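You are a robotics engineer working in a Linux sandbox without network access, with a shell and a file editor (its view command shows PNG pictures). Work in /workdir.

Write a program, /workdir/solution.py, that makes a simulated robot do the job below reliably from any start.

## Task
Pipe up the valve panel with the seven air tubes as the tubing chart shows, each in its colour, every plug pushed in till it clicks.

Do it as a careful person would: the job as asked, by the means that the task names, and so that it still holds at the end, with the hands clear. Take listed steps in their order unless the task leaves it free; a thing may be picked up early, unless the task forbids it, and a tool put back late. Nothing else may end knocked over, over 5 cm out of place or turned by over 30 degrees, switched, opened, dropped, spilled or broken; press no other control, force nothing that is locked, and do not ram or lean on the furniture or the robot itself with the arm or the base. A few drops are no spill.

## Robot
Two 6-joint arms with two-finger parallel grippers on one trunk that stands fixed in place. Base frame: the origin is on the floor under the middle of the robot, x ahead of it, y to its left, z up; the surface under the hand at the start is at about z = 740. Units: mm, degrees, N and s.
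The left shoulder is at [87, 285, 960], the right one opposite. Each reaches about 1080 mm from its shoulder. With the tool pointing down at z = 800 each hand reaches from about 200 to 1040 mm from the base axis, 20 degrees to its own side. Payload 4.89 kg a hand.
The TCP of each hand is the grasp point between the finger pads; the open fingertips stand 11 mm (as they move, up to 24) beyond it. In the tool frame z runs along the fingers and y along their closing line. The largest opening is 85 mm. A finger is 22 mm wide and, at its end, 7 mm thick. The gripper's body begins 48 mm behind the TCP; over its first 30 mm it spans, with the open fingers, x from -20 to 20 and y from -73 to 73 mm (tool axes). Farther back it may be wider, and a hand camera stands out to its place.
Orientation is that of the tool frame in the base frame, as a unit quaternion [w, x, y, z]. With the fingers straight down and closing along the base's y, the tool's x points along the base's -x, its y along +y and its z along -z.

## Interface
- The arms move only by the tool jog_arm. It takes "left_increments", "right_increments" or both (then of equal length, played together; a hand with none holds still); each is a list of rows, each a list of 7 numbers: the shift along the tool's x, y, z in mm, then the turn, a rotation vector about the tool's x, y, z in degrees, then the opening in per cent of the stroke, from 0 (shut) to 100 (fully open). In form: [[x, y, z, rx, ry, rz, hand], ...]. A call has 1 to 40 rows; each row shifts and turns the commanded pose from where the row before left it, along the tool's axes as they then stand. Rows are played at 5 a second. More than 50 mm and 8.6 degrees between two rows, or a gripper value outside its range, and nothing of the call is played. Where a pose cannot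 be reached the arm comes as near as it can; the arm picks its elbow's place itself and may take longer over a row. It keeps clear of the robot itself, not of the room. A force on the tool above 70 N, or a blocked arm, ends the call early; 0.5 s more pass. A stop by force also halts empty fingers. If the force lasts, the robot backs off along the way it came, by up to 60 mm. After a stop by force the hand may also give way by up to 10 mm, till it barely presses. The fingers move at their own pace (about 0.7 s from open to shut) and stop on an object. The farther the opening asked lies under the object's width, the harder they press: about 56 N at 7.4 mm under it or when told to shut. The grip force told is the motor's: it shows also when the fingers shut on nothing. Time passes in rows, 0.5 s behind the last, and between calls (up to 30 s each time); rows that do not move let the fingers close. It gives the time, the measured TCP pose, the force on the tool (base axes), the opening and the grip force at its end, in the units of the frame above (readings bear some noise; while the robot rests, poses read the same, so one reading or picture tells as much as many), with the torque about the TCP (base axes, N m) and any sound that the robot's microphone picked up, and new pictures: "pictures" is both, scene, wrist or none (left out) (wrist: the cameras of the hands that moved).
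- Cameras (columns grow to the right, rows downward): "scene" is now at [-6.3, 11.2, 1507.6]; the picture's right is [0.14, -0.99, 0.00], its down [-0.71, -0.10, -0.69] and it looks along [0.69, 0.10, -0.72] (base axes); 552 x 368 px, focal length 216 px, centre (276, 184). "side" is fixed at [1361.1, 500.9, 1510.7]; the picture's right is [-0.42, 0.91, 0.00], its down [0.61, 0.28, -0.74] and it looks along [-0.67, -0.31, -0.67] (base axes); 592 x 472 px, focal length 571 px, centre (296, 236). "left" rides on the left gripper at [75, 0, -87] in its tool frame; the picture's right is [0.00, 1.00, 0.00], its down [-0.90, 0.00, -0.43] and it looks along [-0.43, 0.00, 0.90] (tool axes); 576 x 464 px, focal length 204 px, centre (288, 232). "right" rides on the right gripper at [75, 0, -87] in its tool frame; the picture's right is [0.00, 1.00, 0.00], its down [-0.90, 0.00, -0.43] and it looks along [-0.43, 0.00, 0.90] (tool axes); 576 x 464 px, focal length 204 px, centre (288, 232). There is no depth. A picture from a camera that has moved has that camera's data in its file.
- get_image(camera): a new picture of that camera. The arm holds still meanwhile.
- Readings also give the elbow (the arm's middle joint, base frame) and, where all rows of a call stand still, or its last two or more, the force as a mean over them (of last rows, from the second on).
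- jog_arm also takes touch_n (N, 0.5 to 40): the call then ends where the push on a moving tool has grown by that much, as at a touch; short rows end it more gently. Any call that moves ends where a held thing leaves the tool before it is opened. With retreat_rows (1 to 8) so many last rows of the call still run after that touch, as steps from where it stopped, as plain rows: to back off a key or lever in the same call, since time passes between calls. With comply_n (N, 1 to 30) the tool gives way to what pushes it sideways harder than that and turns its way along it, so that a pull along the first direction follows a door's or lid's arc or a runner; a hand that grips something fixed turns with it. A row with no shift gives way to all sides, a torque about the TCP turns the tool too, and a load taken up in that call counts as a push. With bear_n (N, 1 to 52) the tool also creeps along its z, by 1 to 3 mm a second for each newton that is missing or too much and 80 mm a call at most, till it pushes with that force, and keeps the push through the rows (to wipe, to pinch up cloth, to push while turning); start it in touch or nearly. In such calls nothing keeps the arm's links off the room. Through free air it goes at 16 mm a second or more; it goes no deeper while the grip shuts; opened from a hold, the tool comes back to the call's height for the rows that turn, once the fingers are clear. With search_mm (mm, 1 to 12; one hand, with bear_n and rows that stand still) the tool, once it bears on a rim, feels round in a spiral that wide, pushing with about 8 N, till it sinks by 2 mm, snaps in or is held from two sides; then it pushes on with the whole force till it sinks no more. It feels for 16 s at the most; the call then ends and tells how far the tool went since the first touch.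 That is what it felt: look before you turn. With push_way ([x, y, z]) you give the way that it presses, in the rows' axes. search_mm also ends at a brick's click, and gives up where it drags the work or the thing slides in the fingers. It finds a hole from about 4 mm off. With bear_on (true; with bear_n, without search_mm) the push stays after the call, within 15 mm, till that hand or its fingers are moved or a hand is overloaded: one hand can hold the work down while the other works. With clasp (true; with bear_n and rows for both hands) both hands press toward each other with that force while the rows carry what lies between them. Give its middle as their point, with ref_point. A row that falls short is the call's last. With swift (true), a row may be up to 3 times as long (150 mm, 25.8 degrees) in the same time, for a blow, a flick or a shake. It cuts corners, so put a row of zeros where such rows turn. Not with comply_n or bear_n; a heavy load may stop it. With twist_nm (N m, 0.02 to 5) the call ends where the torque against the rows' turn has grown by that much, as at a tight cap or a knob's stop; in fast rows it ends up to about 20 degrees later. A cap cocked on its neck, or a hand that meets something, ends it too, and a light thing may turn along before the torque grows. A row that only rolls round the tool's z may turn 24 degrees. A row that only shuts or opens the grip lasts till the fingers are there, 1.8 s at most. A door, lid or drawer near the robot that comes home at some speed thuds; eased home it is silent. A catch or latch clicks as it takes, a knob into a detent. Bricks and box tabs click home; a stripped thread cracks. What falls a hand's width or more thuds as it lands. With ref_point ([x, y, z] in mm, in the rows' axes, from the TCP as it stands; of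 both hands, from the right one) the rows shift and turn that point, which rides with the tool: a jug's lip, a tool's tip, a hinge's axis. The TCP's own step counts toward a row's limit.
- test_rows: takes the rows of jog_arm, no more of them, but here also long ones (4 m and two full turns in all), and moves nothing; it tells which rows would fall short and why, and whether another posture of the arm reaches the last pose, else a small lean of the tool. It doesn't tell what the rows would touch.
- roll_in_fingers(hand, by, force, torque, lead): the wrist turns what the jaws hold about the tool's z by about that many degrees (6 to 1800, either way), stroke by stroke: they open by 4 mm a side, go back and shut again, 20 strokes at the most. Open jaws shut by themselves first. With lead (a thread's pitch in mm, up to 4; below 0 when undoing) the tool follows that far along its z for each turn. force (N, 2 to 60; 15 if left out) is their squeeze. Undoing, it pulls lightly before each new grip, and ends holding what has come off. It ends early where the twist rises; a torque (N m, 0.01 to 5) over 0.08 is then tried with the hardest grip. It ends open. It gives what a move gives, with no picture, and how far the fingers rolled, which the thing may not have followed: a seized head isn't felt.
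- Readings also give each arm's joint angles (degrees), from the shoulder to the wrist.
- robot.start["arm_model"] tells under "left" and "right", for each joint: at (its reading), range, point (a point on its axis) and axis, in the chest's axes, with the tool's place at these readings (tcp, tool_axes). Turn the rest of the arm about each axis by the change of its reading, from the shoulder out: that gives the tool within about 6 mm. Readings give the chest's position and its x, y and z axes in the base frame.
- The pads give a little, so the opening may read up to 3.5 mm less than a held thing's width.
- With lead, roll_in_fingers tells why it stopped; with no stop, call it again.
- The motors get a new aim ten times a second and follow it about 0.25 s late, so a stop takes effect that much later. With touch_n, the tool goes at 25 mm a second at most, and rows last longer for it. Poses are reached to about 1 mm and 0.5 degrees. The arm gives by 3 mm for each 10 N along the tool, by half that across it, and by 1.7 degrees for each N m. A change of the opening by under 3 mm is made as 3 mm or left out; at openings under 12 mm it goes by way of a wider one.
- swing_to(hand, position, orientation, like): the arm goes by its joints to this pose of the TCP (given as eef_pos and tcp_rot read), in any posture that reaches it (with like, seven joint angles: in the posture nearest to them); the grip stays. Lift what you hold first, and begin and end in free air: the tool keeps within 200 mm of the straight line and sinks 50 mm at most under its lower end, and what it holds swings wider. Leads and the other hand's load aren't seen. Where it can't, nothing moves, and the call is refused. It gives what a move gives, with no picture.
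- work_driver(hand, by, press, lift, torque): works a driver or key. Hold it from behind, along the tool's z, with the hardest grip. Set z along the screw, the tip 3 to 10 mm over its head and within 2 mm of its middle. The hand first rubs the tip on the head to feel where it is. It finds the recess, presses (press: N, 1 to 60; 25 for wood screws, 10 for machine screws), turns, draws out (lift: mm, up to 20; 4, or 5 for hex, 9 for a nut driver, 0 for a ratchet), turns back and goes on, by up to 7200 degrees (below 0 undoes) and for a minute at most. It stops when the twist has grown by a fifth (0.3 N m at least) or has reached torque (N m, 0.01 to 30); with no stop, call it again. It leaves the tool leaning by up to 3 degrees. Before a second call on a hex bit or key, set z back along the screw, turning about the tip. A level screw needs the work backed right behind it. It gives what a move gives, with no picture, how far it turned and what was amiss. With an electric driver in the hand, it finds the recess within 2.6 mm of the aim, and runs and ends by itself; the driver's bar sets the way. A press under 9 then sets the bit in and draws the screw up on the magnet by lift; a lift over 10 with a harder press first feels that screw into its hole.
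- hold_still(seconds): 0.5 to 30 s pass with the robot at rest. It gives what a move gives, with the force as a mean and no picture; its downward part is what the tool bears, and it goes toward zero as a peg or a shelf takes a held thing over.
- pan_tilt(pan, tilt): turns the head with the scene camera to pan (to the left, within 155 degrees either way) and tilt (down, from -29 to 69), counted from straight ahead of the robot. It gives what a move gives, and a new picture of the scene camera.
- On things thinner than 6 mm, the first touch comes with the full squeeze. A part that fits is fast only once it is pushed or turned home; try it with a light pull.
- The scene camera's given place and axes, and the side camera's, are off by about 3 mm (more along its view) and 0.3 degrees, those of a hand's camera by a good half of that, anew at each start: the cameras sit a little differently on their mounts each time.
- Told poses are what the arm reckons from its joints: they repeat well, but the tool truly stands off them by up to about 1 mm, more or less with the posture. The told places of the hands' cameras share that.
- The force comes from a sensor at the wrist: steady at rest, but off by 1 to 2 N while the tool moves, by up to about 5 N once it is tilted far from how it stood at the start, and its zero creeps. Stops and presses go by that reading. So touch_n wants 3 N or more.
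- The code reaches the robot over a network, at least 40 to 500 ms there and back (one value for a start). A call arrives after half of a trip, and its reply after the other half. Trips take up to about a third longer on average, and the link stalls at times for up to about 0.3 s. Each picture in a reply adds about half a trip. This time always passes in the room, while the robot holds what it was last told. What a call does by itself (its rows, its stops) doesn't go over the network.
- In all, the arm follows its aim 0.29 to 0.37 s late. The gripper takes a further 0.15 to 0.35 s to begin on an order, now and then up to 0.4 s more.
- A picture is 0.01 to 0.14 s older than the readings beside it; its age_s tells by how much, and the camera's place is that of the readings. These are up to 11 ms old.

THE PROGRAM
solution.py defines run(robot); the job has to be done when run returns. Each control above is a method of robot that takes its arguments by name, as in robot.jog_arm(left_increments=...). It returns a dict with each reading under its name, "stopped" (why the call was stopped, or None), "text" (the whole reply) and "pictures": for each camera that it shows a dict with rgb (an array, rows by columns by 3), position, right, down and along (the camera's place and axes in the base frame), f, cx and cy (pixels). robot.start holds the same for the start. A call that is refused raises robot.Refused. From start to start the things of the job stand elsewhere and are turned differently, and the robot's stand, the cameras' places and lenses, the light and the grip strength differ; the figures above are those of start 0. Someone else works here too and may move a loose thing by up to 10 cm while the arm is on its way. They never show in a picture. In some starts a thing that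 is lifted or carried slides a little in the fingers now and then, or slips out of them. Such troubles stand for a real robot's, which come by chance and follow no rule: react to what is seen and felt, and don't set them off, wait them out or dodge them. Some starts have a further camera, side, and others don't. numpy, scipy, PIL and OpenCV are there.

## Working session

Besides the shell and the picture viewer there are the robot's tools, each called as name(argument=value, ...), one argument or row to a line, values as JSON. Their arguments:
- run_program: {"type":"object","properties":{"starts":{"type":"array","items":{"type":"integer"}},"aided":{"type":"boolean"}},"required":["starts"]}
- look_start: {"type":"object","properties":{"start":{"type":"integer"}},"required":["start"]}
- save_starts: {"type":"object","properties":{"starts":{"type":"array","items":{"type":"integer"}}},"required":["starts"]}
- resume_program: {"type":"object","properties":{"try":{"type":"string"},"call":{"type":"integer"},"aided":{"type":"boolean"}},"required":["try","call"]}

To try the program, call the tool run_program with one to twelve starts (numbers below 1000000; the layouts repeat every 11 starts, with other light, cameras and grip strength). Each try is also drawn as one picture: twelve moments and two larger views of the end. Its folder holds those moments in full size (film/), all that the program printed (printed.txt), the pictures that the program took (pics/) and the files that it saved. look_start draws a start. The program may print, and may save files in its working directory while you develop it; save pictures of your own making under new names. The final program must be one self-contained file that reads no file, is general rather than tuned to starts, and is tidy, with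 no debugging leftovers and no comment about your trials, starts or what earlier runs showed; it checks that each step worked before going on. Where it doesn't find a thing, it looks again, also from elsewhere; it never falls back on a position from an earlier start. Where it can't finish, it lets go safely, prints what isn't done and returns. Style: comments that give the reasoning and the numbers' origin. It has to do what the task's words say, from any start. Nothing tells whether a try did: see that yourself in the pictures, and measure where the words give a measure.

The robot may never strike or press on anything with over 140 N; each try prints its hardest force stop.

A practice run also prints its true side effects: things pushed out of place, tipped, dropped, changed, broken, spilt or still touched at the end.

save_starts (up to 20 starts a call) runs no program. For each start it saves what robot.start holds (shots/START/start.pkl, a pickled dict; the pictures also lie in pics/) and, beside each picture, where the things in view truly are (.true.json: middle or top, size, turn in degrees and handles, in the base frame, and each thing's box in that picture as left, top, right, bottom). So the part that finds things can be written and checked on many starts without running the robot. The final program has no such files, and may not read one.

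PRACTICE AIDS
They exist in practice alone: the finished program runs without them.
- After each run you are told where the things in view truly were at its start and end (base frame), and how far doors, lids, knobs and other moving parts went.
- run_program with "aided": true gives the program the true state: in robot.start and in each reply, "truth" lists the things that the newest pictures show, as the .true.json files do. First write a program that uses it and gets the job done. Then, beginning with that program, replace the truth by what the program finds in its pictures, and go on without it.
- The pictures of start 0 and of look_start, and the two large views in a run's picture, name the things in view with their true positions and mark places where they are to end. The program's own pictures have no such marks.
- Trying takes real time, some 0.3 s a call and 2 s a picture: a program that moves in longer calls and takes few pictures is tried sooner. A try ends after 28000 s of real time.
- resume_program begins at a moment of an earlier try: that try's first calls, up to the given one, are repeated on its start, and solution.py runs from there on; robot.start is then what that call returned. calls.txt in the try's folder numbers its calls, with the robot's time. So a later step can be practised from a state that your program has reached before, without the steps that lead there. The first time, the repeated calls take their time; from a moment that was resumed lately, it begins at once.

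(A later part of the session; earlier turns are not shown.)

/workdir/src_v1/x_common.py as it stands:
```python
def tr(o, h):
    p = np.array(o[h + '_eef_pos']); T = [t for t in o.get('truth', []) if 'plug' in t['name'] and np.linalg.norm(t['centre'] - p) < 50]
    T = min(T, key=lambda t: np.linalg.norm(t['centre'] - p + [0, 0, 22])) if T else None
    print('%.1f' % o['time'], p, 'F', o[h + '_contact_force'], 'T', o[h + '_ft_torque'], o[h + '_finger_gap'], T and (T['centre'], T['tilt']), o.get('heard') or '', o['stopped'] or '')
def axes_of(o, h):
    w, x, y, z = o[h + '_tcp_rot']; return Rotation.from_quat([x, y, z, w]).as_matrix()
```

```bash
cd /workdir; cat src/d_arms.py src/dbg.py
```

```text
# ------------------------------------------------------------------ motion

class Trouble(Exception):
    """A step did not work out; the caller takes stock and tries again."""


class Pose:
    """Where a tool is to be: TCP position, and azimuth and lean as in attitude()."""

    def __init__(self, position, azimuth, lean):
        self.position, self.azimuth, self.lean = np.array(position, float), azimuth, lean
        self.axes = attitude(azimuth, lean)

    def shifted(self, by):
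        return Pose(self.position + by, self.azimuth, self.lean)

    def toward(self, goal, share):
        return Pose(self.position + share * (goal.position - self.position),
                    self.azimuth + share * (goal.azimuth - self.azimuth),
                    self.lean + share * (goal.lean - self.lean))


class Arms:
    """Moves both hands to poses in the base frame, by the robot's relative rows."""

    def __init__(self, robot):
        self.robot, self.reply = robot, robot.start
        self.opening = {h: 85.0 for h in HANDS}
        self.mount = {h: np.zeros(6) for h in HANDS}
        self.sounds = ""                   # all that was heard so far
        self.aim, self.pose = {}, {}       # the commanded (position, axes), and that as a Pose
        for hand in HANDS:
            self.set_aim(hand, *self.measured(hand), 0)

    def measured(self, hand):
        w, x, y, z = self.reply[hand + "_tcp_rot"]
        return np.array(self.reply[hand + "_eef_pos"], float), Rotation.from_quat([x, y, z, w]).as_matrix()

    def height(self, hand):
        return self.reply[hand + "_eef_pos"][2]

    def gap(self, hand):
        return self.reply[hand + "_finger_gap"]

    def strained(self, hand):
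        """Whether the hand pushes or pulls; the sensor's zero may be off by 5 N."""
        return np.linalg.norm(self.reply[hand + "_contact_force"]) > 8

    def set_aim(self, hand, position, axes, about):
        azimuth = about + wrap(azimuth_of(axes[:, 1]) - 90 - about)
        lean = np.degrees(np.arctan2(axes[:, 2] @ heading(azimuth), -axes[2, 2]))
        self.aim[hand], self.pose[hand] = (position, axes), Pose(position, azimuth, lean)

    def jog(self, rows, **options):
        try:
            self.reply = self.robot.jog_arm(**{h + "_increments": rows[h] for h in rows}, **options)
        except self.robot.Refused as refusal:
            raise Trouble("a move was refused: %s" % refusal) from None
        self.sounds += str(self.reply.get("heard") or "")

    def move(self, *legs, opening=None, pace=45, touch=None, look=False, again=True):
        """Go through legs, each {hand: Pose}; returns True if a touch ended the move.

        pace is the longest row in mm, touch a force that ends the move.
        """
        self.opening.update(opening or {})
        hands = [h for h in HANDS if h in (opening or {}) or any(h in leg for leg in legs)]
        paths = {h: [self.pose[h]] for h in hands}
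        for leg in legs or [{}]:
            ends = {h: (paths[h][-1], leg.get(h, paths[h][-1])) for h in hands}
            # A row may turn by 8.6 degrees at most.
            rows = max(max(np.linalg.norm(b.position - a.position) / pace,
                           np.hypot(b.azimuth - a.azimuth, b.lean - a.lean) / 7.5, 1)
                       for a, b in ends.values())
            # Free moves start and end softly, which makes their middle 1.5 times as fast.
            soft = rows > 1 and not touch
            shares = np.linspace(0, 1, int(np.ceil(rows * (1.5 if soft else 1))) + 1)[1:]
            for h, (a, b) in ends.items():
                paths[h] += [a.toward(b, s * s * (3 - 2 * s) if soft else s) for s in shares]
        self.play(paths, touch, look)
        stopped = self.reply["stopped"]
        short = max([self.follow(h, paths[h]) for h in hands])
        DEBUG_MOVE(self, hands, paths)
        if stopped and not (touch and "as much as was asked" in stopped):
            raise Trouble(stopped)
        if not stopped and short > 3 and again:
            # Rows go by the tool's axes: a degree's error in them is 5 mm after 300.
            return self.move({h: paths[h][-1] for h in hands}, pace=pace, touch=touch, look=look, again=False)
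        if not stopped and short > 6:
            raise Trouble("a hand fell %.0f mm short of its aim" % short)
        return bool(stopped)

    def play(self, paths, touch, look):
        rows = {}
        for hand, path in paths.items():
            poses = [self.aim[hand]] + [(p.position, p.axes) for p in path[1:]]
            rows[hand] = [np.r_[a.T @ (q - p), np.degrees(Rotation.from_matrix(a.T @ b).as_rotvec()),
                                self.opening[hand] / 0.85].tolist()
                          for (p, a), (q, b) in zip(poses, poses[1:])]
        for first in range(0, len(path) - 1, 40):       # 40 rows to a call
            options = {"touch_n": touch} if touch else {}
            if look and first + 40 >= len(path) - 1:
                options["pictures"] = "wrist"
            self.jog({h: rows[h][first:first + 40] for h in rows}, **options)
            if self.reply["stopped"]:
                break

    def follow(self, hand, path):
        """Keep track of the robot's commanded pose; returns how far a free hand fell short."""
        position, axes = self.measured(hand)
        goal = path[-1]
        short = np.linalg.norm(position - goal.position)
        if self.reply["stopped"]:
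            # The robot now commands the place where the tool got to.
            goal = min(path, key=lambda p: np.linalg.norm(position - p.position))
        elif self.strained(hand):
            # The arm is springy, and its command stands while the tool is held back.
            position, axes, short = goal.position, goal.axes, 0
        elif short < 3:
            # Poses are met with a scatter of 1 mm; going part way to the reading
            # keeps the reckoning from drifting without taking that scatter over.
            position = goal.position + 0.4 * (position - goal.position)
            axes = Rotation.from_rotvec(0.4 * Rotation.from_matrix(axes @ goal.axes.T).as_rotvec()).as_matrix() @ goal.axes
        self.set_aim(hand, position, axes, goal.azimuth)
        return short

    def bear(self, hand, force, rows, **options):
        """Push straight down with a force; returns True if something clicked home."""
        heard = len(self.sounds)
        self.jog({hand: [[0] * 6 + [self.opening[hand] / 0.85]] * rows}, bear_n=force,
                 push_way=(self.aim[hand][1].T @ -Z).tolist(), **options)
        self.set_aim(hand, *self.measured(hand), self.pose[hand].azimuth)
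        DEBUG_MOVE(self, [hand], {hand: [self.pose[hand]]})
        return "snap" in self.sounds[heard:]

    def view(self, hand):
        """The hand camera's picture from where it stands now."""
        picture = self.reply.get("pictures", {}).get(hand)
        if picture is None:
            picture = self.robot.get_image(camera=hand)["pictures"][hand]
        return View(picture, self.mount[hand])


np.set_printoptions(precision=1, suppress=True, linewidth=190)
import pickle, sys, traceback
LOG = []
OUT = open('debug.txt', 'w')
def DEBUG(*a): print('     ', *[round(float(x), 2) if isinstance(x, (float, np.floating)) else x for x in a], file=OUT, flush=True)
def DEBUG_MOVE(arms, hands, paths):
    r = arms.reply
    f = sys._getframe(2)
    while f.f_code.co_name in ('carry', 'move', 'bear', '<genexpr>'): f = f.f_back
    tag = f'{f.f_code.co_name}:{f.f_lineno}'
    for h in hands:
        p = np.array(r[h + '_eef_pos'])
        print(f'#{len(LOG)} {r["time"]} {tag} {h[0].upper()}', p, 'err', (p - paths[h][-1].position).round(1), 'az %.0f ln %.1f' % (arms.pose[h].azimuth, arms.pose[h].lean),
              'F', r[h + '_contact_force'], 'gap', r[h + '_finger_gap'], r.get('heard') or '', (r['stopped'] or '').replace('the force on the tool changed by as much as was asked', 'TOUCH')[:90], file=OUT, flush=True)
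def truth_near(colour, near):
    for o in LOG[::-1][:3]:
        L = [t for t in o.get('truth', []) if t['name'] == colour + ' tube plug']
        if L:
            t = min(L, key=lambda t: np.linalg.norm(t['centre'] - near))
            return t if np.linalg.norm(t['centre'] - near) < 40 else None
def TRUTH(colour, near):
    t = truth_near(colour, near)
    if t: DEBUG('   truth', t['centre'], 'tilt', t['tilt'], 'truth-est', (t['centre'] - near).round(1))
def TRUTH_IN_HAND(arms, hand, colour, lean, port=None):
    p, R = arms.measured(hand); ax = R @ [np.sin(np.radians(lean)), 0, np.cos(np.radians(lean))]
    near = p + PINCH * R[:, 2] + (SLEEVE_DROP + 7) * ax
    t = truth_near(colour, near)
    if t:
        e = t['centre'] - near
        DEBUG('   inhand', hand, 'ahead/side/down', np.array([e @ np.cross(ax, R[:, 1]), e @ R[:, 1], e @ ax]), 'tilt', t['tilt'], 'expected tilt', np.degrees(np.arccos(min(1, -ax[2]))), '' if port is None else t['centre'] - port)
class Spy:
    def __init__(s, r): s._r = r; s.start = r.start; s.Refused = r.Refused
    def __getattr__(s, k):
        f = getattr(s._r, k)
        def g(**kw):
            o = f(**kw); LOG.append(o); return o
        return g
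def DEBUG_SIDE(robot):
    if 'side' in robot.start['pictures']: robot.get_image(camera='side')
TROUBLES = []
class Enough(Exception): pass
def DEBUG_LIMIT():
    TROUBLES.append(1)
    if len(TROUBLES) >= 8: raise Enough()
_run = run
def run(robot):
    try: _run(Spy(robot))
    except Enough: print('enough')
    finally: pickle.dump([robot.start] + LOG, open('log.pkl', 'wb'))
```

```bash
cd /workdir; cat src/e_job.py
```

```text
# --------------------------------------------------------------------- job

# The tubing chart: colour, then (port, azimuth, lean) for the left and the right
# hand. A fitted tube stands as an arch 125 mm high, so the order works from the
# middle of the panel outward, and each hand leans away from the arches there are.
CHART = [
    ("yellow", ("TEAL SHUT", -60, 42), ("3B", 10, 35)),
    ("blue", ("TEAL OPEN", -60, 42), ("3A", 0, 35)),
    ("blue", ("2A", -10, 35), ("BLACK OPEN", 55, 35)),
    ("yellow", ("2B", 0, 35), ("BLACK SHUT", 55, 35)),
    ("yellow", ("RED SHUT", -60, 33), ("1B", -3, 35)),
    ("blue", ("RED OPEN", -60, 33), ("1A", -3, 35)),
    ("black", ("AIR OUT", -85, 33), ("AIR IN", 0, 35)),
]

# Places in the panel's frame, as (x, y, z, azimuth, lean) for left and right.
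CALIBRATION = [((60, 90, 110, 0, 10), (60, -190, 110, 0, 10)),
               ((40, 40, 80, -55, 30), (40, -150, 80, 55, 30)),
               ((10, 30, 60, -10, 30), (10, -170, 60, 10, 30)),
               ((60, 70, 90, -80, 15), (60, -190, 90, 80, 15))]
SURVEY = [((-100, 240, 190, 0, 5), (-100, -340, 190, 0, 5)),
          ((-100, 90, 190, -20, 0), (-100, -190, 190, 20, 0)),
          ((0, 380, 190, -30, 0), (0, -470, 190, 30, 0))]
STATION = (-150, -60, 55)        # where a hanging plug is taken: over the free table
GRASP_TURN = 60                  # there each hand faces this far inward
CLEAR = 190                      # a TCP this high passes over the arches

FINGERTIP = 23.5                 # the nearly shut fingertips, beyond the TCP
PINCH = 12                       # where a plug's axis crosses the fingers' centre line
SLEEVE_DROP = 9                  # the sleeve's middle below that; the fingers clear the collar by 7 mm
TIP_DROP = SLEEVE_DROP + HALF_SLEEVE + STEM


def gripping(point, azimuth, lean):
    """The pose whose fingers cross a plug's axis at this point."""
    return Pose(point - PINCH * attitude(azimuth, lean)[:, 2], azimuth, lean)


class Job:
    def __init__(self, robot):
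        self.arms = Arms(robot)
        self.panel = {}                        # as each hand's own camera and joints see it
        self.grip = {h: None for h in HANDS}   # "flat", "upright", "askew", "tube" or None
        self.seated = set()                    # the hands whose plug has clicked home
        self.way_out = None                    # while among the ports: the poses to go back to
        self.missed = []                       # places where picking up came to nothing

    def local(self, hand, x, y, z, azimuth, lean):
        panel = self.panel[hand]
        return Pose(panel.to_base((x, y, z)), panel.yaw + azimuth, lean)

    def both(self, places):
        return {h: self.local(h, *place) for h, place in zip(HANDS, places)}

    def inward(self, hand, by):
        """An azimuth turned toward the other hand, which keeps the wrists apart."""
        return self.panel[hand].yaw - SIDE[hand] * by

    def has_sleeve(self, hand):
        """A 13 mm sleeve reads 12.7 between the shut pads, the bare tube 1.6."""
        return self.arms.opening[hand] == 0 and 11 < self.arms.gap(hand) < 14

    def check_grips(self):
        for hand in HANDS:
            if self.grip[hand] not in (None, "tube") and not self.has_sleeve(hand):
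                raise Trouble("the plug slipped from the %s hand" % hand)

    def carry(self, *legs, **options):
        touched = self.arms.move(*legs, **options)
        self.check_grips()
        return touched

    # ---- finding the panel

    def locate(self):
        """Find the panel, and with it how each camera sits on its hand."""
        arms = self.arms
        for attempt, aside in enumerate((None, 130, 330)):
            if aside:
                arms.move({h: Pose((620, SIDE[h] * aside, TABLE_ABOUT + 290), 0, 12) for h in HANDS}, look=True)
            rough = find_panel([arms.view(h) for h in HANDS])
            if rough is None:
                continue
            self.panel = {h: rough for h in HANDS}
            views = {h: [] for h in HANDS}
            for places in CALIBRATION:
                # Another try looks from a little farther back, where the light falls otherwise.
                arms.move({h: pose.shifted(-15 * attempt * X) for h, pose in self.both(places).items()}, look=True)
                for hand in HANDS:
                    views[hand].append(arms.view(hand))
            fits = {h: calibrate(views[h], rough) for h in HANDS}
            if all(fits.values()):
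                for hand in HANDS:
                    self.panel[hand], arms.mount[hand] = fits[hand]
                return
        raise Trouble("the panel's ports are not to be seen")

    # ---- taking a tube

    def pick_pose(self, hand, centre, axis):
        """Fingers straight down over a lying sleeve, the camera on the side of its tip."""
        bearing = azimuth_of(centre - (60, 420 * SIDE[hand], 0))
        azimuth = bearing + wrap(azimuth_of(-axis) - bearing)
        return Pose(centre + (FINGERTIP - SLEEVE_RADIUS) * Z, azimuth, 0), abs(azimuth - bearing)

    def choose(self, colour):
        """Look over the table; returns the hand and the plug that is best to take."""
        choices = []
        for places in SURVEY:
            self.arms.move(self.both(places), look=True)
            for hand in HANDS:
                view = self.arms.view(hand)
                for drawback, centre, axis in find_lying(view, colour, self.panel[hand], 420):
                    drawback += np.linalg.norm(centre - view.position) / 300
                    drawback += 2 * sum(np.linalg.norm(centre - place) < 20 for place in self.missed)
                    drawback += 3 * (self.pick_pose(hand, centre, axis)[1] > 150)
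                    choices.append((drawback, hand, centre, axis))
            # A plug in the open, 400 mm from the camera, comes to less than this.
            if any(choice[0] < 2.2 for choice in choices):
                break
        if not choices:
            raise Trouble("no %s plug is to be seen" % colour)
        return min(choices, key=lambda choice: choice[0])[1:]

    def pick(self, colour):
        """Lift a tube off the table by one plug."""
        arms = self.arms
        hand, centre, axis = self.choose(colour)
        panel = self.panel[hand]
        for _ in range(4):
            pose = self.pick_pose(hand, centre, axis)[0]
            over = pose.shifted((panel.origin[2] + CLEAR - pose.position[2]) * Z)
            legs = [{hand: over}] if np.linalg.norm((arms.pose[hand].position - over.position)[:2]) > 20 else []
            arms.move(*legs, {hand: pose.shifted(80 * Z)}, opening={hand: 21}, look=True)
            plugs = find_lying(arms.view(hand), colour, panel, 220)
            self.missed.append(centre)
            if not plugs:
                raise Trouble("the plug is not where it seemed to be")
            before = centre, axis
            _, centre, axis = min(plugs, key=lambda plug: np.linalg.norm(plug[1] - centre) / 15 + plug[0])
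            TRUTH(colour, centre + 7 * axis)
            if np.linalg.norm(centre - before[0]) < 12 and axis @ before[1] > 0.95:
                break
        pose = self.pick_pose(hand, centre, axis)[0]
        arms.move({hand: pose.shifted(18 * Z)}, pace=25)
        arms.move({hand: pose.shifted(-4 * Z)}, pace=3, touch=5)
        arms.move(opening={hand: 0})
        if not self.has_sleeve(hand):
            arms.move(opening={hand: 21})
            raise Trouble("the fingers did not shut on the sleeve alone")
        self.grip[hand], self.missed = "flat", []
        # Rising toward the far end peels the tube off the table without dragging it.
        self.carry({hand: pose.shifted(200 * Z - 70 * axis)}, {hand: pose.shifted(385 * Z - 170 * axis)}, pace=35)

    def take_hanging(self, hand, colour, near, lean):
        """Take the plug that hangs near a point, so that it stands upright at that lean."""
        arms = self.arms
        for height in (85, 65, 100, 75):
            # Seen along the table's length, the plug has plain table behind it.
            views = []
            for turn in (112, 86, GRASP_TURN):
                azimuth = self.inward(hand, turn)
                self.carry({hand: Pose(near - 55 * heading(azimuth) + height * Z, azimuth, 25)}, opening={hand: 85}, look=True)
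                views.append(arms.view(hand))
            DEBUG_SIDE(arms.robot)
            plug = find_hanging(views, colour, near, 75)
            # The views disagree where a like colour lies behind; another height shifts that aside.
            if plug and np.linalg.norm(plug[0] - near) < 35 and plug[2] < 3:
                break
            near = plug[0] if plug else near + 30 * Z
        else:
            raise Trouble("no hanging plug to be seen")
        centre, axis, _ = plug
        TRUTH(colour, centre + 7 * axis)
        ahead = heading(azimuth)
        # Shutting rights a sideways tilt, but one along the fingers' plane stays: lean with it.
        tilt = np.degrees(np.arctan2(axis @ ahead, -axis[2]))
        pose = gripping(centre - SLEEVE_DROP * axis, azimuth, lean + tilt)
        self.carry({hand: pose.shifted(-40 * ahead)}, opening={hand: 45})
        self.carry({hand: pose}, pace=15)
        arms.move(opening={hand: 0}, look=True)
        TRUTH_IN_HAND(arms, hand, colour, lean)
        if not self.has_sleeve(hand):
            self.let_go(hand)
            raise Trouble("the fingers missed the hanging plug")
        self.grip[hand] = "upright"

    def let_go(self, hand):
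        """Open, and back away from the plug that the other hand keeps hanging."""
        pose = self.arms.pose[hand]
        self.grip[hand] = None
        self.arms.move(opening={hand: 50})
        self.carry({hand: pose.shifted(-65 * heading(pose.azimuth) + 10 * Z)})

    def take_tube(self, colour, leans):
        """From whatever the hands hold, come to hold both plugs upright."""
        if not any(self.grip.values()):
            self.pick(colour)
        if "upright" not in self.grip.values():
            upper = next(h for h in HANDS if self.grip[h])
            lower, azimuth = OTHER[upper], self.inward(upper, GRASP_TURN)
            station = self.panel[lower].to_base(STATION)
            # From a flat grip the far plug hangs 68 mm ahead of the TCP and 305 below.
            self.carry({upper: Pose(station - 68 * heading(azimuth) + 305 * Z, azimuth, 0)}, pace=35)
            self.take_hanging(lower, colour, station, leans[lower])
        for lower in HANDS:
            if self.grip[lower] == "upright":
                continue
            # From an upright grip the tube arches over, and its far plug hangs some
            # 40 mm aside and 235 below. A plug is brought to point down there before
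            # it is let go, since the tube keeps a bend that it is left with.
            upper = OTHER[lower]
            station, beside = self.panel[lower].to_base(STATION), SIDE[lower] * heading(self.panel[lower].yaw + 90)
            up, low = self.inward(upper, GRASP_TURN), self.inward(lower, GRASP_TURN)
            legs = [{upper: gripping(station + 110 * Z, up, leans[upper]),
                     lower: Pose(station + 170 * Z + 160 * beside, low, 35)},
                    {upper: gripping(station + 243 * Z, up, leans[upper])}]
            if self.grip[lower]:
                legs[1][lower] = gripping(station + 40 * beside, low, 75 if self.grip[lower] == "flat" else leans[lower])
            self.carry(*legs)
            DEBUG_SIDE(self.arms.robot)
            if self.grip[lower]:
                self.let_go(lower)
            self.take_hanging(lower, colour, station + 40 * beside, leans[lower])

    # ---- plugging in

    def plug_in(self, colour, ends, height):
        """Carry both plugs to their ports, coming in from that height, and push them home."""
        arms = self.arms
        home = {h: gripping(self.panel[h].port(port) + TIP_DROP * Z, self.panel[h].yaw + azimuth, lean)
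                for h, (port, azimuth, lean) in ends.items()}
        # Come in low and across the new arch, so that no hand descends on an old one.
        way = heading(0.7 * azimuth_of(np.cross(home["left"].position - home["right"].position, Z)))
        start = {h: home[h].shifted(height * Z - 130 * way) for h in HANDS}
        self.carry(start)
        DEBUG_SIDE(arms.robot)
        self.way_out = start
        if self.carry({h: home[h].shifted(10 * Z - 15 * way) for h in HANDS},
                      {h: home[h].shifted(10 * Z) for h in HANDS}, pace=5, touch=12, look=True):
            raise Trouble("something is in the way of the ports")
        DEBUG_SIDE(arms.robot)
        for hand in HANDS:
            port = self.panel[hand].port(ends[hand][0])
            collar = find_collar(arms.view(hand), port, 4)
            DEBUG("collar", hand, None if collar is None else (collar - port) @ attitude(home[hand].azimuth, 0))
            TRUTH_IN_HAND(arms, hand, colour, ends[hand][2], port)
            if collar is not None:
                home[hand] = home[hand].shifted(collar - port)
        # Both holes are found before either plug is pushed, so the tube is seldom half
        # fitted. The deeper stem is pushed first: it may stand beside its collar.
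        seekers = {h: self.holes(h, home[h]) for h in HANDS}
        found = {h: next(seekers[h], False) for h in HANDS}
        for hand in sorted(HANDS, key=lambda h: (found[h], arms.height(h) - home[h].position[2])):
            while found[hand] and not self.push(hand, home[hand]):
                found[hand] = next(seekers[hand], False)
            if not found[hand]:
                self.grip[hand] = "askew"
                raise Trouble("the plug does not go into " + ends[hand][0])

    def bear(self, hand, force, rows, **options):
        """Bear down on a plug, and note it if it clicks home."""
        if self.arms.bear(hand, force, rows, **options):
            self.seated.add(hand)
        self.check_grips()

    def holes(self, hand, home):
        """Feel round the port; yields each time that the stem seems to stand in its mouth."""
        arms = self.arms
        # The search finds a hole from 4 mm off. The jaws centre a plug sideways,
        # so a larger error can only lie along the fingers' plane.
        for ahead in (0, 6, -6):
            now = arms.pose[hand]
            self.carry({hand: now.shifted((home.position[2] + 7 - now.position[2]) * Z)},
                       {hand: home.shifted(ahead * heading(home.azimuth) + 7 * Z)}, pace=10)
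            self.bear(hand, 11, 2, search_mm=6)
            depth = home.position[2] - arms.height(hand)
            sunk = -arms.reply.get("the %s tool went since the first touch" % hand, (0, 0, 0))[2]
            DEBUG("probe", hand, ahead, "depth", depth, "sunk", sunk)
            # This light push takes a stem 4 to 8 mm in; beside the collar it drops 10 or more.
            if hand in self.seated or (depth < 12 and (depth > 3.5 or sunk > 2)):
                yield True

    def push(self, hand, home):
        """Push a plug home from the mouth of its hole; True if it clicked."""
        arms = self.arms
        for _ in range(3):
            # Side loads jam the stem, so the hand gives way to them. The force is
            # raised in steps, as from 40 N on the sleeve creeps through the fingers.
            for force in (34, 43, 52):
                self.bear(hand, force, 9, comply_n=2)
                depth = home.position[2] - arms.height(hand)
                DEBUG("push", hand, force, "depth", depth, "snap" * (hand in self.seated))
                if hand in self.seated:
                    break
            # Deeper than this, the fingertips may rest on the collar and take the push.
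            if hand in self.seated and depth < STEM + 6:
                return True
            # A stem that is most of the way in holds against a light pull, and can be gripped anew.
            pose = arms.pose[hand]
            self.carry({hand: pose.shifted(8 * Z)}, pace=4)
            if arms.height(hand) > pose.position[2] + 4 and hand not in self.seated:
                return False
            arms.move({hand: pose})
            arms.move(opening={hand: 21})
            arms.move({hand: pose.shifted((depth - STEM + (0 if hand in self.seated else 4)) * Z)})
            self.carry(opening={hand: 0})
        return hand in self.seated

    def withdraw(self):
        """Open a little and draw both hands out along their fingers, the way that hooks nothing."""
        arms = self.arms
        self.grip = {h: None for h in HANDS}
        arms.move(opening={h: 22 for h in HANDS})
        goal = {}
        for hand in HANDS:
            pose = arms.pose[hand]
            rise = self.panel[hand].origin[2] + CLEAR - pose.position[2]
            goal[hand] = pose.shifted(pose.axes[:, 2] * max(rise, 0) / pose.axes[2, 2])
        # A tube that brushes a finger slides off it at a pull far below what holds a plug.
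        if all(arms.move(goal, pace=5, touch=8) for _ in range(3)):
            raise Trouble("a hand is caught on a tube")
        self.seated, self.way_out = set(), None
        DEBUG_SIDE(arms.robot)

    # ---- setting things right

    def take_stock(self):
        """Note which hands have lost their plug; the fingers may still pinch its tube."""
        for hand in HANDS:
            if self.grip[hand] and not self.has_sleeve(hand):
                self.grip[hand] = "tube" if self.arms.gap(hand) > 0.8 else None

    def lay_down(self):
        """Put the tube back on the free table, trailing it out lengthwise."""
        arms = self.arms
        holders = [h for h in HANDS if self.grip[h]]
        for hand in holders[1:]:
            self.let_go(hand)
        for hand in holders[:1]:
            side, other = SIDE[hand], OTHER[hand]
            x, y = STATION[:2]
            arms.move({hand: self.local(hand, x, y, 330, -60 * side, 20),
                       other: self.local(other, x, y - 280 * side, CLEAR, 45 * side, 10)}, pace=35)
            arms.move({hand: self.local(hand, x, y + 290 * side, TABLE + 75, -90 * side, 10)}, pace=25)
            arms.move({hand: arms.pose[hand].shifted(-38 * Z)}, pace=5, touch=5)
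            self.grip[hand] = None
            arms.move(opening={hand: 40})
            arms.move({hand: arms.pose[hand].shifted((CLEAR - TABLE) * Z)})

    def recover(self, afresh):
        """Get clear of the panel with whatever is still held; afresh also lays that down."""
        arms = self.arms
        self.take_stock()
        if self.way_out:
            # Straight up first, which draws a stem out of its port, even one that has clicked.
            for _ in range(8):
                low = [h for h in HANDS if arms.height(h) < self.way_out[h].position[2] - 38]
                if low:
                    arms.move({h: arms.pose[h].shifted(8 * Z) for h in low}, pace=4)
            self.seated = set()
            arms.move(self.way_out, pace=15)
            self.way_out = None
            self.take_stock()
        for hand in HANDS:
            if self.grip[hand] == "tube" and self.grip[OTHER[hand]]:
                self.let_go(hand)
        for hand in HANDS:
            if not self.grip[hand]:
                pose = arms.pose[hand]
                rise = max(self.panel[hand].origin[2] + CLEAR - pose.position[2], 0)
                aside = SIDE[hand] * 120 * Y if self.grip[OTHER[hand]] else 0
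                arms.move({hand: pose.shifted(rise * Z + aside)}, opening={hand: 40})
        if afresh or not {"flat", "upright"} & set(self.grip.values()):
            self.lay_down()

    def fit(self, colour, ends):
        """Fit one tube, trying again after trouble; True if both plugs clicked home."""
        for attempt in range(9):
            try:
                if len(self.seated) < 2:
                    if attempt:
                        self.recover(afresh=attempt % 3 == 0)
                    self.take_tube(colour, {h: ends[h][2] for h in HANDS})
                    self.plug_in(colour, ends, 50)
                self.withdraw()
                return True
            except Trouble as trouble:
                DEBUG("TROUBLE", trouble)
                print("%s tube to %s: %s" % (colour, ends["left"][0], trouble))
                DEBUG_SIDE(self.arms.robot)
                DEBUG_LIMIT()
        return False


def run(robot):
    job = Job(robot)
    job.locate()
    for colour, *ends in CHART:
        DEBUG("=====", colour, ends)
        if not job.fit(colour, dict(zip(HANDS, ends))):
            return
    print("done")
```

```bash
cd /workdir; cat sumry.py; sed -n 1,110p runs/022_start3/debug.txt | cut -c1-220
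```

```text
import sys,re
for d in sys.argv[1:]:
    print('#########',d); out=''
    for l in open(d+'/debug.txt'):
        w=l.split()
        if not w: continue
        if w[0].startswith('#'): n=w[0]; continue
        if w[0]=='=====': out+='\n== '+' '.join(re.findall("'([^']*)'",l))+' '+n+' '
        elif w[0]=='hanging': out+='\n  '+n+' H%s ax%s '%(w[1],re.findall(r'\[[^]]*\]',l)[1].replace('  ',' '))
        elif w[0]=='truth' and out.rstrip().endswith(']'): out+='T%s d%s '%(l.split('tilt')[1].split()[0],re.findall(r'\[[^]]*\]',l)[1].replace('  ',' '))
        elif w[0]=='inhand' and len(re.findall(r'\[[^]]*\]',l))>1: out+='in%s t%s '%(re.findall(r'\[[^]]*\]',l)[0].replace('  ',' '),l.split('tilt')[1].split()[0])
        elif w[0]=='collar': out+='\n  '+n+' '+w[1][0]+' c'+(re.findall(r'\[[^]]*\]',l)+['None'])[0].replace('  ',' ')+' '
        elif w[0]=='probe': out+='%s(%s)%.0f/%.0f '%(w[1][0],w[2],float(w[4]),float(w[6]))
        elif w[0]=='push': out+='%s%s:%.0f%s '%(w[1][0].upper(),w[2],float(w[4]),'!' if 'snap' in l else '')
        elif w[0]=='TROUBLE': out+='\n  '+n+' '+l.strip()[:90]+' '
    print(out)
      coarse 0.74 [787. 146. 797.] 1.0
#1 4.0 locate:609 L [845.4 236.6 907. ] err [-0.  -0.4  0. ] az 1 ln 9.9 F [-0.4, -0.2, 0.3] gap 85.2  
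#1 4.0 locate:609 R [849.9 -42.4 906.9] err [-0.4  0.5 -0.1] az 1 ln 9.9 F [0.0, 0.2, 0.7] gap 85.2  
#2 8.2 locate:609 L [826.2 186.9 877.2] err [-0.1  0.2  0.2] az -54 ln 30.1 F [-0.3, 0.9, 0.2] gap 85.2  
#2 8.2 locate:609 R [829.9  -2.8 877. ] err [0.3 0.5 0. ] az 56 ln 30.1 F [0.2, 0.2, 0.3] gap 85.2  
#3 11.9 locate:609 L [796.8 176.3 857.3] err [0.3 0.1 0.3] az -9 ln 30.0 F [0.0, -0.1, 1.2] gap 85.2  
#3 11.9 locate:609 R [800.  -23.8 856.7] err [ 0.  -0.  -0.3] az 11 ln 30.0 F [0.1, -0.2, 1.1] gap 85.2  
#4 16.6 locate:609 L [845.9 217.  887.1] err [ 0.1 -0.   0.1] az -79 ln 15.0 F [-1.0, -0.2, -0.3] gap 85.2  
#4 16.6 locate:609 R [850.3 -43.  886.8] err [-0.  -0.1 -0.2] az 81 ln 15.0 F [-1.2, -0.8, -0.2] gap 85.2  
      calib [12, 10, 11, 10] [786.9 145.7 795.9   0.   -0.1  -0.7  -2.3   0.2   0.1  -0.2] 0.09
      calib [13, 11, 10, 10] [786.3 146.4 797.5   0.2   0.4  -1.2   2.7   0.    0.2  -0.1] 0.1
      ===== yellow [('TEAL SHUT', -60, 42), ('3B', 10, 35)]
#5 22.1 choose:631 L [686.9 385.7 986.9] err [0.1 0.  1. ] az 0 ln 5.0 F [0.0, -0.8, 0.3] gap 85.2  
#5 22.1 choose:631 R [ 686.8 -193.6  987.9] err [-0.6  0.4  0.4] az 0 ln 5.0 F [0.0, -0.1, 0.5] gap 85.2  
      lying yellow 0.93 [632.9  38.6 745.4] 108.91 0.95 0.0 0.04 False 0.25
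      lying yellow 0.84 [678.1 -32.2 745.4] 101.78 0.99 0.0 0.14 False 0.73
      lying yellow 0.83 [658.8 138.4 745.4] 88.57 0.73 0.0 0.0 False 0.17
      lying yellow 0.54 [645.9  -0.4 745.4] 86.66 1.0 0.66 0.0 False 0.57
      lying yellow 0.51 [647.3 -15.8 745.4] -71.36 1.0 0.99 0.0 False 1.27
      lying yellow 0.49 [651.8 -28.1 745.4] 112.87 1.0 0.96 0.13 False 1.77
      lying yellow 0.92 [ 634.1 -181.   747. ] -93.79 0.97 0.0 0.0 False 0.08
      lying yellow 0.85 [ 703.1 -272.3  747. ] -77.48 0.97 0.0 0.19 False 0.91
      lying yellow 0.85 [677.5 -31.7 747. ] 99.87 1.0 0.0 0.21 False 1.0
      lying yellow 0.83 [632.1  39.7 747. ] 108.34 1.0 0.02 0.06 False 0.39
      lying yellow 0.82 [ 732.1 -347.   747. ] -78.22 1.0 0.0 0.0 False 0.18
      lying yellow 0.82 [658.2 138.2 747. ] 89.43 1.0 0.26 0.0 False 0.18
      lying yellow 0.6 [646.7   8.6 747. ] 92.29 1.0 0.16 0.0 False 0.4
      lying yellow 0.59 [649.5 -25.2 747. ] -90.86 1.0 0.35 0.06 False 0.64
      lying yellow 0.47 [ 693.5 -243.4  747. ] -79.19 0.9 0.88 0.13 False 1.83
      lying yellow 0.47 [ 730.5 -316.8  747. ] -79.59 0.98 0.63 0.0 False 0.64
#6 28.7 pick:655 R [ 633.7 -181.5  844.4] err [-0.4 -0.5  0.4] az 86 ln 0.0 F [-1.1, -0.9, 0.5] gap 20.4  
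      lying yellow 1.0 [ 703.  -272.5  747. ] -78.91 1.0 0.0 0.28 False 1.11
      lying yellow 0.95 [ 634.1 -181.6  747. ] -94.19 0.89 0.0 0.0 False 0.05
         truth [635.0, -188.0, 746.0] tilt 90 truth-est [ 1.4  0.6 -1. ]
#7 31.0 pick:666 R [ 633.8 -181.4  782.3] err [-0.3  0.2  0.3] az 86 ln -0.1 F [-0.4, -0.5, 1.2] gap 20.4  
#8 34.0 pick:667 R [ 634.  -181.3  763.9] err [-0.1  0.3  3.9] az 86 ln -0.2 F [-0.6, -0.1, 1.5] gap 20.4  stopped in row 8 (right hand): TOUCH; the commanded pose now lies on the row's line, as fa
#9 36.4 pick:668 R [ 634.  -181.3  764.1] err [0.  0.  0.2] az 86 ln -0.2 F [-0.6, -0.3, 1.0] gap 12.8  
#10 41.7 pick:674 R [ 646.5  -12.7 1149.1] err [-0.  -0.6  0.1] az 86 ln -0.1 F [-1.3, -0.3, -0.3] gap 12.8  
#11 44.1 take_tube:725 R [ 603.8   26.7 1156.2] err [0.7 0.  0.3] az 60 ln 0.0 F [-0.2, -0.5, 0.3] gap 12.8  
#12 50.0 take_hanging:684 L [657.5 136.1 936.3] err [-0.  -0.6  0.4] az -112 ln 25.0 F [-0.2, 0.4, 0.2] gap 85.2  
#13 52.7 take_hanging:684 L [632.9 140.2 936.3] err [-0.2 -0.3  0.4] az -86 ln 25.0 F [0.4, -0.2, -0.3] gap 85.2  
#14 55.5 take_hanging:684 L [609.7 132.4 936.2] err [ 0.3 -0.9  0.3] az -60 ln 25.0 F [-0.3, 0.6, 0.6] gap 85.2  
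      hanging 0.85 [638.5  80.9 853.6] [ -0.5  -3.2 -57.2] discord 0.94
         truth [640.0, 81.0, 848.0] tilt 2 truth-est [1.6 0.5 1.4]
#16 58.7 take_hanging:700 L [614.4 123.5 871. ] err [ 0.1  0.2 -0.1] az -60 ln 44.5 F [-1.2, -0.1, 0.8] gap 45.2  
#17 60.9 take_hanging:701 L [634.7  88.7 871.3] err [0.3 0.  0.2] az -60 ln 44.5 F [-0.4, 0.5, 0.2] gap 45.2  
#18 63.1 take_hanging:702 L [634.6  88.7 871.3] err [0.1 0.  0.1] az -60 ln 44.5 F [-0.5, 0.5, 0.4] gap 12.8  
         inhand left ahead/side/down [ 0.3  0.7 -1.2] tilt 2 expected tilt 2.53 
#19 67.7 take_tube:741 L [ 632.9   92.9 1103.7] err [ 0.4  0.1 -0.7] az -60 ln 42.0 F [-0.3, 0.1, -1.3] gap 12.8  
#19 67.7 take_tube:741 R [631.1  36.3 855.5] err [ 0.3  0.5 -0.1] az 60 ln 75.0 F [0.5, 1.9, -0.3] gap 12.8  
#21 70.8 let_go:713 R [631.2  36.2 855.6] err [0.3 0.2 0.1] az 60 ln 75.0 F [0.1, 1.7, -0.2] gap 50.0  
#22 72.7 let_go:714 R [598.7 -20.  865.8] err [0.1 0.4 0.3] az 60 ln 75.1 F [0.2, 1.9, 0.4] gap 50.0  
#23 76.9 take_hanging:684 R [657.4  -5.9 937.4] err [ 0.  -0.8 -0.1] az 112 ln 25.0 F [-0.4, -0.3, -0.6] gap 85.2  
#24 79.5 take_hanging:684 R [633.3  -8.3 937.3] err [ 0.4  0.7 -0.2] az 86 ln 25.0 F [-0.2, -0.3, 0.8] gap 85.2  
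#25 82.2 take_hanging:684 R [609.1  -2.  937.9] err [-0.2 -0.2  0.4] az 60 ln 25.0 F [0.2, -0.7, 0.6] gap 85.2  
      hanging 0.96 [626.4  42.5 853.9] [ -0.    9.1 -56.6] discord 0.24
         truth [627.0, 44.0, 847.0] tilt 8 truth-est [0.6 0.4 0.1]
#27 85.6 take_hanging:700 R [603.   -0.7 871.9] err [0.5 0.  0.4] az 60 ln 42.9 F [0.3, 0.3, 1.3] gap 45.2  
#28 87.7 take_hanging:701 R [622.4  33.7 871.6] err [ 0.  -0.3  0.1] az 60 ln 42.9 F [0.0, 1.0, -0.1] gap 45.2  
#29 89.7 take_hanging:702 R [622.4  33.5 871.5] err [ 0.  -0.4 -0.1] az 60 ln 42.9 F [0.1, 0.8, 0.0] gap 12.8  
         inhand right ahead/side/down [ 0.5 -0.2  0.9] tilt 8 expected tilt 7.9 
#30 93.5 plug_in:757 L [736.8 126.1 887.8] err [ 0.2 -0.7 -0.1] az -60 ln 42.0 F [-0.7, 0.0, 0.7] gap 12.8  
#30 93.5 plug_in:757 R [663.8  33.6 892.1] err [ 0.   0.4 -0.2] az 10 ln 35.1 F [0.7, 0.5, 1.2] gap 12.8  
#32 101.3 plug_in:760 L [852.7  68.  848.2] err [-0.2 -0.7  0.3] az -60 ln 42.0 F [-0.1, -0.1, -0.3] gap 12.8  
#32 101.3 plug_in:760 R [780.2 -25.8 853.3] err [ 0.1 -1.   1. ] az 10 ln 35.0 F [0.4, 0.7, 1.3] gap 12.8  
      collar left [ 0.3 -0.6  0. ]
         inhand left ahead/side/down [-0.6  0.7 -0.7] tilt 1 expected tilt 0.1 [ 0.1  0.2 30.1]
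      collar right [0.1 0.2 0. ]
         inhand right ahead/side/down [1.1 0.4 0.5] tilt 0 expected tilt 0.07 [ 1.2 -0.4 29.5]
#34 104.2 holes:795 L [851.8  68.1 844.1] err [-0.5 -0.6 -0.8] az -60 ln 42.0 F [-0.3, 0.9, -0.1] gap 12.8  
#35 107.8 holes:797 L [852.8  68.8 830. ] err [0. 0. 0.] az -60 ln 42.7 F [-0.2, 0.3, 2.2] gap 12.8  stopped in row 2 (left hand): it sank and bears again, or is held from two sides; the comm
      probe left 0 depth 7.86 sunk 6.7
#36 109.5 holes:795 R [780.2 -25.8 850. ] err [ 0.3 -1.1  0.7] az 10 ln 35.0 F [-0.1, 0.2, 1.3] gap 12.8  
#37 124.5 holes:797 R [778.9 -24.9 834.4] err [0. 0. 0.] az 9 ln 37.0 F [0.3, 1.1, 2.2] gap 12.8  stopped in row 2 (right hand): it sank and bears again, or is held from two sides; the com
      probe right 0 depth 7.89 sunk 4.5
#38 127.6 push:812 R [778.7 -25.1 828.2] err [0. 0. 0.] az 9 ln 38.3 F [-0.5, 0.7, 32.3] gap 12.8 snap 
      push right 34 depth 14.09 snap
#39 130.6 push:812 L [852.8  69.4 824. ] err [0. 0. 0.] az -60 ln 44.0 F [-3.3, 2.3, 32.8] gap 12.8 snap 
      push left 34 depth 13.86 snap
#40 133.6 withdraw:835 L [850.6  69.5 806.5] err [ -2.2   0.1 -17.5] az -60 ln 43.2 F [-5.3, 1.6, 4.9] gap 22.0  
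#40 133.6 withdraw:835 R [778.1 -25.6 810.7] err [ -0.6  -0.5 -17.5] az 9 ln 36.9 F [0.4, 0.2, 2.2] gap 22.4  
#41 135.0 withdraw:835 L [850.6  69.  807.9] err [ -2.2  -0.4 -16.1] az -60 ln 44.0 F [-9.7, 3.4, -23.7] gap 21.6  
#41 135.0 withdraw:835 R [779.4 -24.9 827.8] err [ 0.7  0.2 -0.4] az 9 ln 38.3 F [0.1, 0.6, 1.5] gap 22.4  
#42 136.6 withdraw:842 L [850.5  68.9 809.9] err [  74.6 -136.4 -176. ] az -60 ln 42.6 F [-1.3, 0.3, 0.0] gap 22.0  stopped in row 3 (left hand): TOUCH; the commanded pose now lies on the row's line, as far
#42 136.6 withdraw:842 R [777.6 -25.5 829.9] err [ 122.7   19.9 -157.6] az 9 ln 38.2 F [0.4, 0.3, 0.7] gap 22.4  stopped in row 3 (left hand): TOUCH; the commanded pose now lies on the row's line, as far
#44 148.4 withdraw:842 L [775.6 206.4 984.6] err [-0.3  1.1 -1.3] az -60 ln 43.9 F [-0.2, 0.3, 0.7] gap 22.0  
#44 148.4 withdraw:842 R [653.9 -45.1 988.6] err [-1.   0.3  1.1] az 9 ln 38.2 F [0.7, 0.5, 0.9] gap 22.4  
      ===== blue [('TEAL OPEN', -60, 42), ('3A', 0, 35)]
#46 153.4 choose:631 L [686.4 386.5 985. ] err [-0.4  0.8 -0.9] az 0 ln 5.1 F [-0.4, -0.9, -0.3] gap 22.0  
#46 153.4 choose:631 R [ 687.1 -193.6  989. ] err [-0.3  0.4  1.5] az 0 ln 5.1 F [0.2, 0.6, 0.8] gap 22.4  
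      lying blue 0.99 [602.3 480.4 745.4] 90.29 1.0 0.0 0.0 False 0.01
      lying blue 0.98 [620.  421.7 745.4] 89.24 0.99 0.0 0.42 False 1.71
      lying blue 0.97 [687.4 528.4 745.4] 85.93 0.97 0.0 0.08 False 0.34
      lying blue 0.94 [665.6 208.8 745.4] -93.79 0.94 0.0 0.03 False 0.19
      lying blue 0.93 [593.6 160.5 745.4] -90.86 1.0 0.03 0.13 False 0.61
      lying blue 0.88 [607.3 102.7 745.4] -98.73 1.0 0.14 0.0 False 0.12
      lying blue 0.92 [606.2 102.3 747. ] -98.73 0.93 0.0 0.0 False 0.08
      lying blue 0.91 [592.5 160.5 747. ] -92.77 0.98 0.0 0.16 False 0.71
      lying blue 0.91 [664.4 209.1 747. ] -94.64 0.97 0.0 0.0 False 0.09
#47 160.0 pick:655 L [602.7 480.6 841.4] err [ 0.4  0.2 -1. ] az -90 ln 0.1 F [0.1, -0.6, 0.5] gap 22.0  
      lying blue 0.99 [687.7 528.2 745.4] 86.25 1.0 0.0 0.06 False 0.24
      lying blue 0.96 [602.8 481.  745.4] 91.15 0.85 0.0 0.0 False 0.04
#48 162.3 pick:666 L [602.5 480.7 779.9] err [-0.3 -0.3 -0.5] az -89 ln 0.0 F [-0.1, -0.5, 0.6] gap 22.0  
#49 165.1 pick:667 L [602.4 481.4 764.1] err [-0.4  0.4  5.7] az -89 ln 0.1 F [0.3, 0.0, 1.5] gap 13.6  stopped in row 8 (left hand): TOUCH; the commanded pose now lies on the row's line, as far
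#50 166.5 pick:668 L [602.3 481.4 764.2] err [-0.1  0.   0.1] az -89 ln 0.1 F [-0.1, 0.2, 1.1] gap 12.8  
#51 171.8 pick:674 L [ 606.9  309.9 1147. ] err [ 0.7 -1.1 -0.4] az -89 ln 0.0 F [0.4, 0.3, -0.2] gap 12.8  
#52 174.6 take_tube:725 L [ 603.4  143.9 1156.8] err [ 1.  -0.8 -0.7] az -60 ln 0.1 F [-0.3, 0.4, -0.3] gap 12.8  
#53 180.4 take_hanging:684 R [657.2  34.8 937.9] err [-0.  -0.1  0.4] az 112 ln 25.0 F [-0.5, -1.4, -0.4] gap 84.8  
#54 183.1 take_hanging:684 R [632.1  30.6 937.8] err [-0.7 -0.4  0.3] az 86 ln 25.0 F [0.4, -0.1, -0.1] gap 84.8  
#55 185.7 take_hanging:684 R [609.9  38.2 937.8] err [0.8 0.  0.3] az 60 ln 25.0 F [0.7, -0.5, 0.7] gap 84.8  
```

```bash
cd /workdir; ls; ls runs | tail -30; nproc; free -g; cat mkx.sh; cat src/x1.py src/x_common.py
```

```text
__pycache__
build.sh
dev.py
exp
frc.py
hang.py
mkx.sh
mont.py
pics
runs
shots
show.py
solution.py
src
src_v1
start0
sumry.py
t1.py
t10.py
t11.py
t12.py
t13.py
t14.py
t15.py
t16.py
t17.py
t18.py
t19.py
t2.py
t20.py
t21.py
t3.py
t4.py
t5.py
t6.py
t7.py
t8.py
t9.py
tp.py
v
010_start0
010_start10
010_start2
010_start3
010_start5
010_start6
010_start7
010_start9
011_start1
011_start2
011_start9
012_start1
012_start2
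012_start6
012_start9
013_start6
014_start6
015_start6
016_start6
017_start6
018_start6
019_start6
020_start9
021_start6
022_start0
022_start1
022_start3
022_start5
022_start6
022_start9
2
               total        used        free      shared  buff/cache   available
Mem:               3           0           2           0           1           3
Swap:              0           0           0
#!/bin/bash
cd /workdir
cat src/a_head.py src/b_geom.py src/x_common.py src/$1 > solution.py; sed -i '1,12{/^"""Pipe/,/^"""$/d}' solution.py; python -m py_compile solution.py
def run(robot):
    o = robot.start; h = 'right'; R = axes_of(o, h); tr(o, h)
    for f in (20, 30, 38, 44, 50):
        o = robot.jog_arm(right_increments=[[0] * 7] * 8, bear_n=f, comply_n=2, push_way=list(R.T @ -Z)); tr(o, h); print(o['right_tcp_rot'], o.get('right_mean force'))
        if 'snap' in str(o.get('heard')): break

def tr(o, h):
    p = np.array(o[h + '_eef_pos']); T = [t for t in o.get('truth', []) if 'plug' in t['name'] and np.linalg.norm(t['centre'] - p) < 50]
    T = min(T, key=lambda t: np.linalg.norm(t['centre'] - p + [0, 0, 22])) if T else None
    print('%.1f' % o['time'], p, 'F', o[h + '_contact_force'], 'T', o[h + '_ft_torque'], o[h + '_finger_gap'], T and (T['centre'], T['tilt']), o.get('heard') or '', o['stopped'] or '')
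def axes_of(o, h):
    w, x, y, z = o[h + '_tcp_rot']; return Rotation.from_quat([x, y, z, w]).as_matrix()
```

```bash
cd /workdir; cp solution.py /tmp/solution_022.py; cat > src/x2.py <<'EOF'
def run(robot):
    o = robot.start; h = 'right'; R = axes_of(o, h); tr(o, h); print(o['text'][-600:])
    o = robot.jog_arm(right_increments=[[0] * 7] * 6, bear_n=2, comply_n=2, push_way=list(R.T @ -Z)); tr(o, h); print(o['right_tcp_rot'], o.get('right_mean force')); print(o['text'][:300])
    o = robot.hold_still(seconds=1); tr(o, h)
    o = robot.jog_arm(right_increments=[[0] * 7] * 4, bear_n=2, comply_n=2, push_way=list(R.T @ -Z)); tr(o, h); print(o['right_tcp_rot'], o.get('right_mean force'))
    o = robot.jog_arm(right_increments=[[0] * 6 + [26]]); tr(o, h); print(o['right_tcp_rot'])
    o = robot.hold_still(seconds=1); tr(o, h)
    h = 'left'; R = axes_of(o, h); tr(o, h)
    o = robot.jog_arm(left_increments=[[0] * 7] * 9, bear_n=52, comply_n=2, push_way=list(R.T @ -Z)); tr(o, h); print(o['left_tcp_rot'])
    o = robot.jog_arm(left_increments=[[0] * 7] * 10, bear_n=2, comply_n=2, push_way=list(R.T @ -Z)); tr(o, h); print(o['left_tcp_rot'], o.get('left_mean force'))
    o = robot.jog_arm(left_increments=[[0] * 6 + [26]]); tr(o, h); print(o['left_tcp_rot'])
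    o = robot.hold_still(seconds=1); tr(o, h)
EOF
./mkx.sh x2.py; ls runs/022_start3; head -45 runs/022_start3/calls.txt | tail -12 | cut -c1-200
```

```text
calls.txt
debug.txt
film
film.png
log.pkl
pics
printed.txt
solution.py
34 104.2 s jog_arm
35 107.8 s jog_arm
36 109.5 s jog_arm
37 124.5 s jog_arm
38 127.6 s jog_arm
39 130.6 s jog_arm
40 133.6 s jog_arm
41 135.0 s jog_arm
42 136.6 s jog_arm
43 145.8 s jog_arm
44 148.4 s jog_arm
45 148.9 s get_image
```

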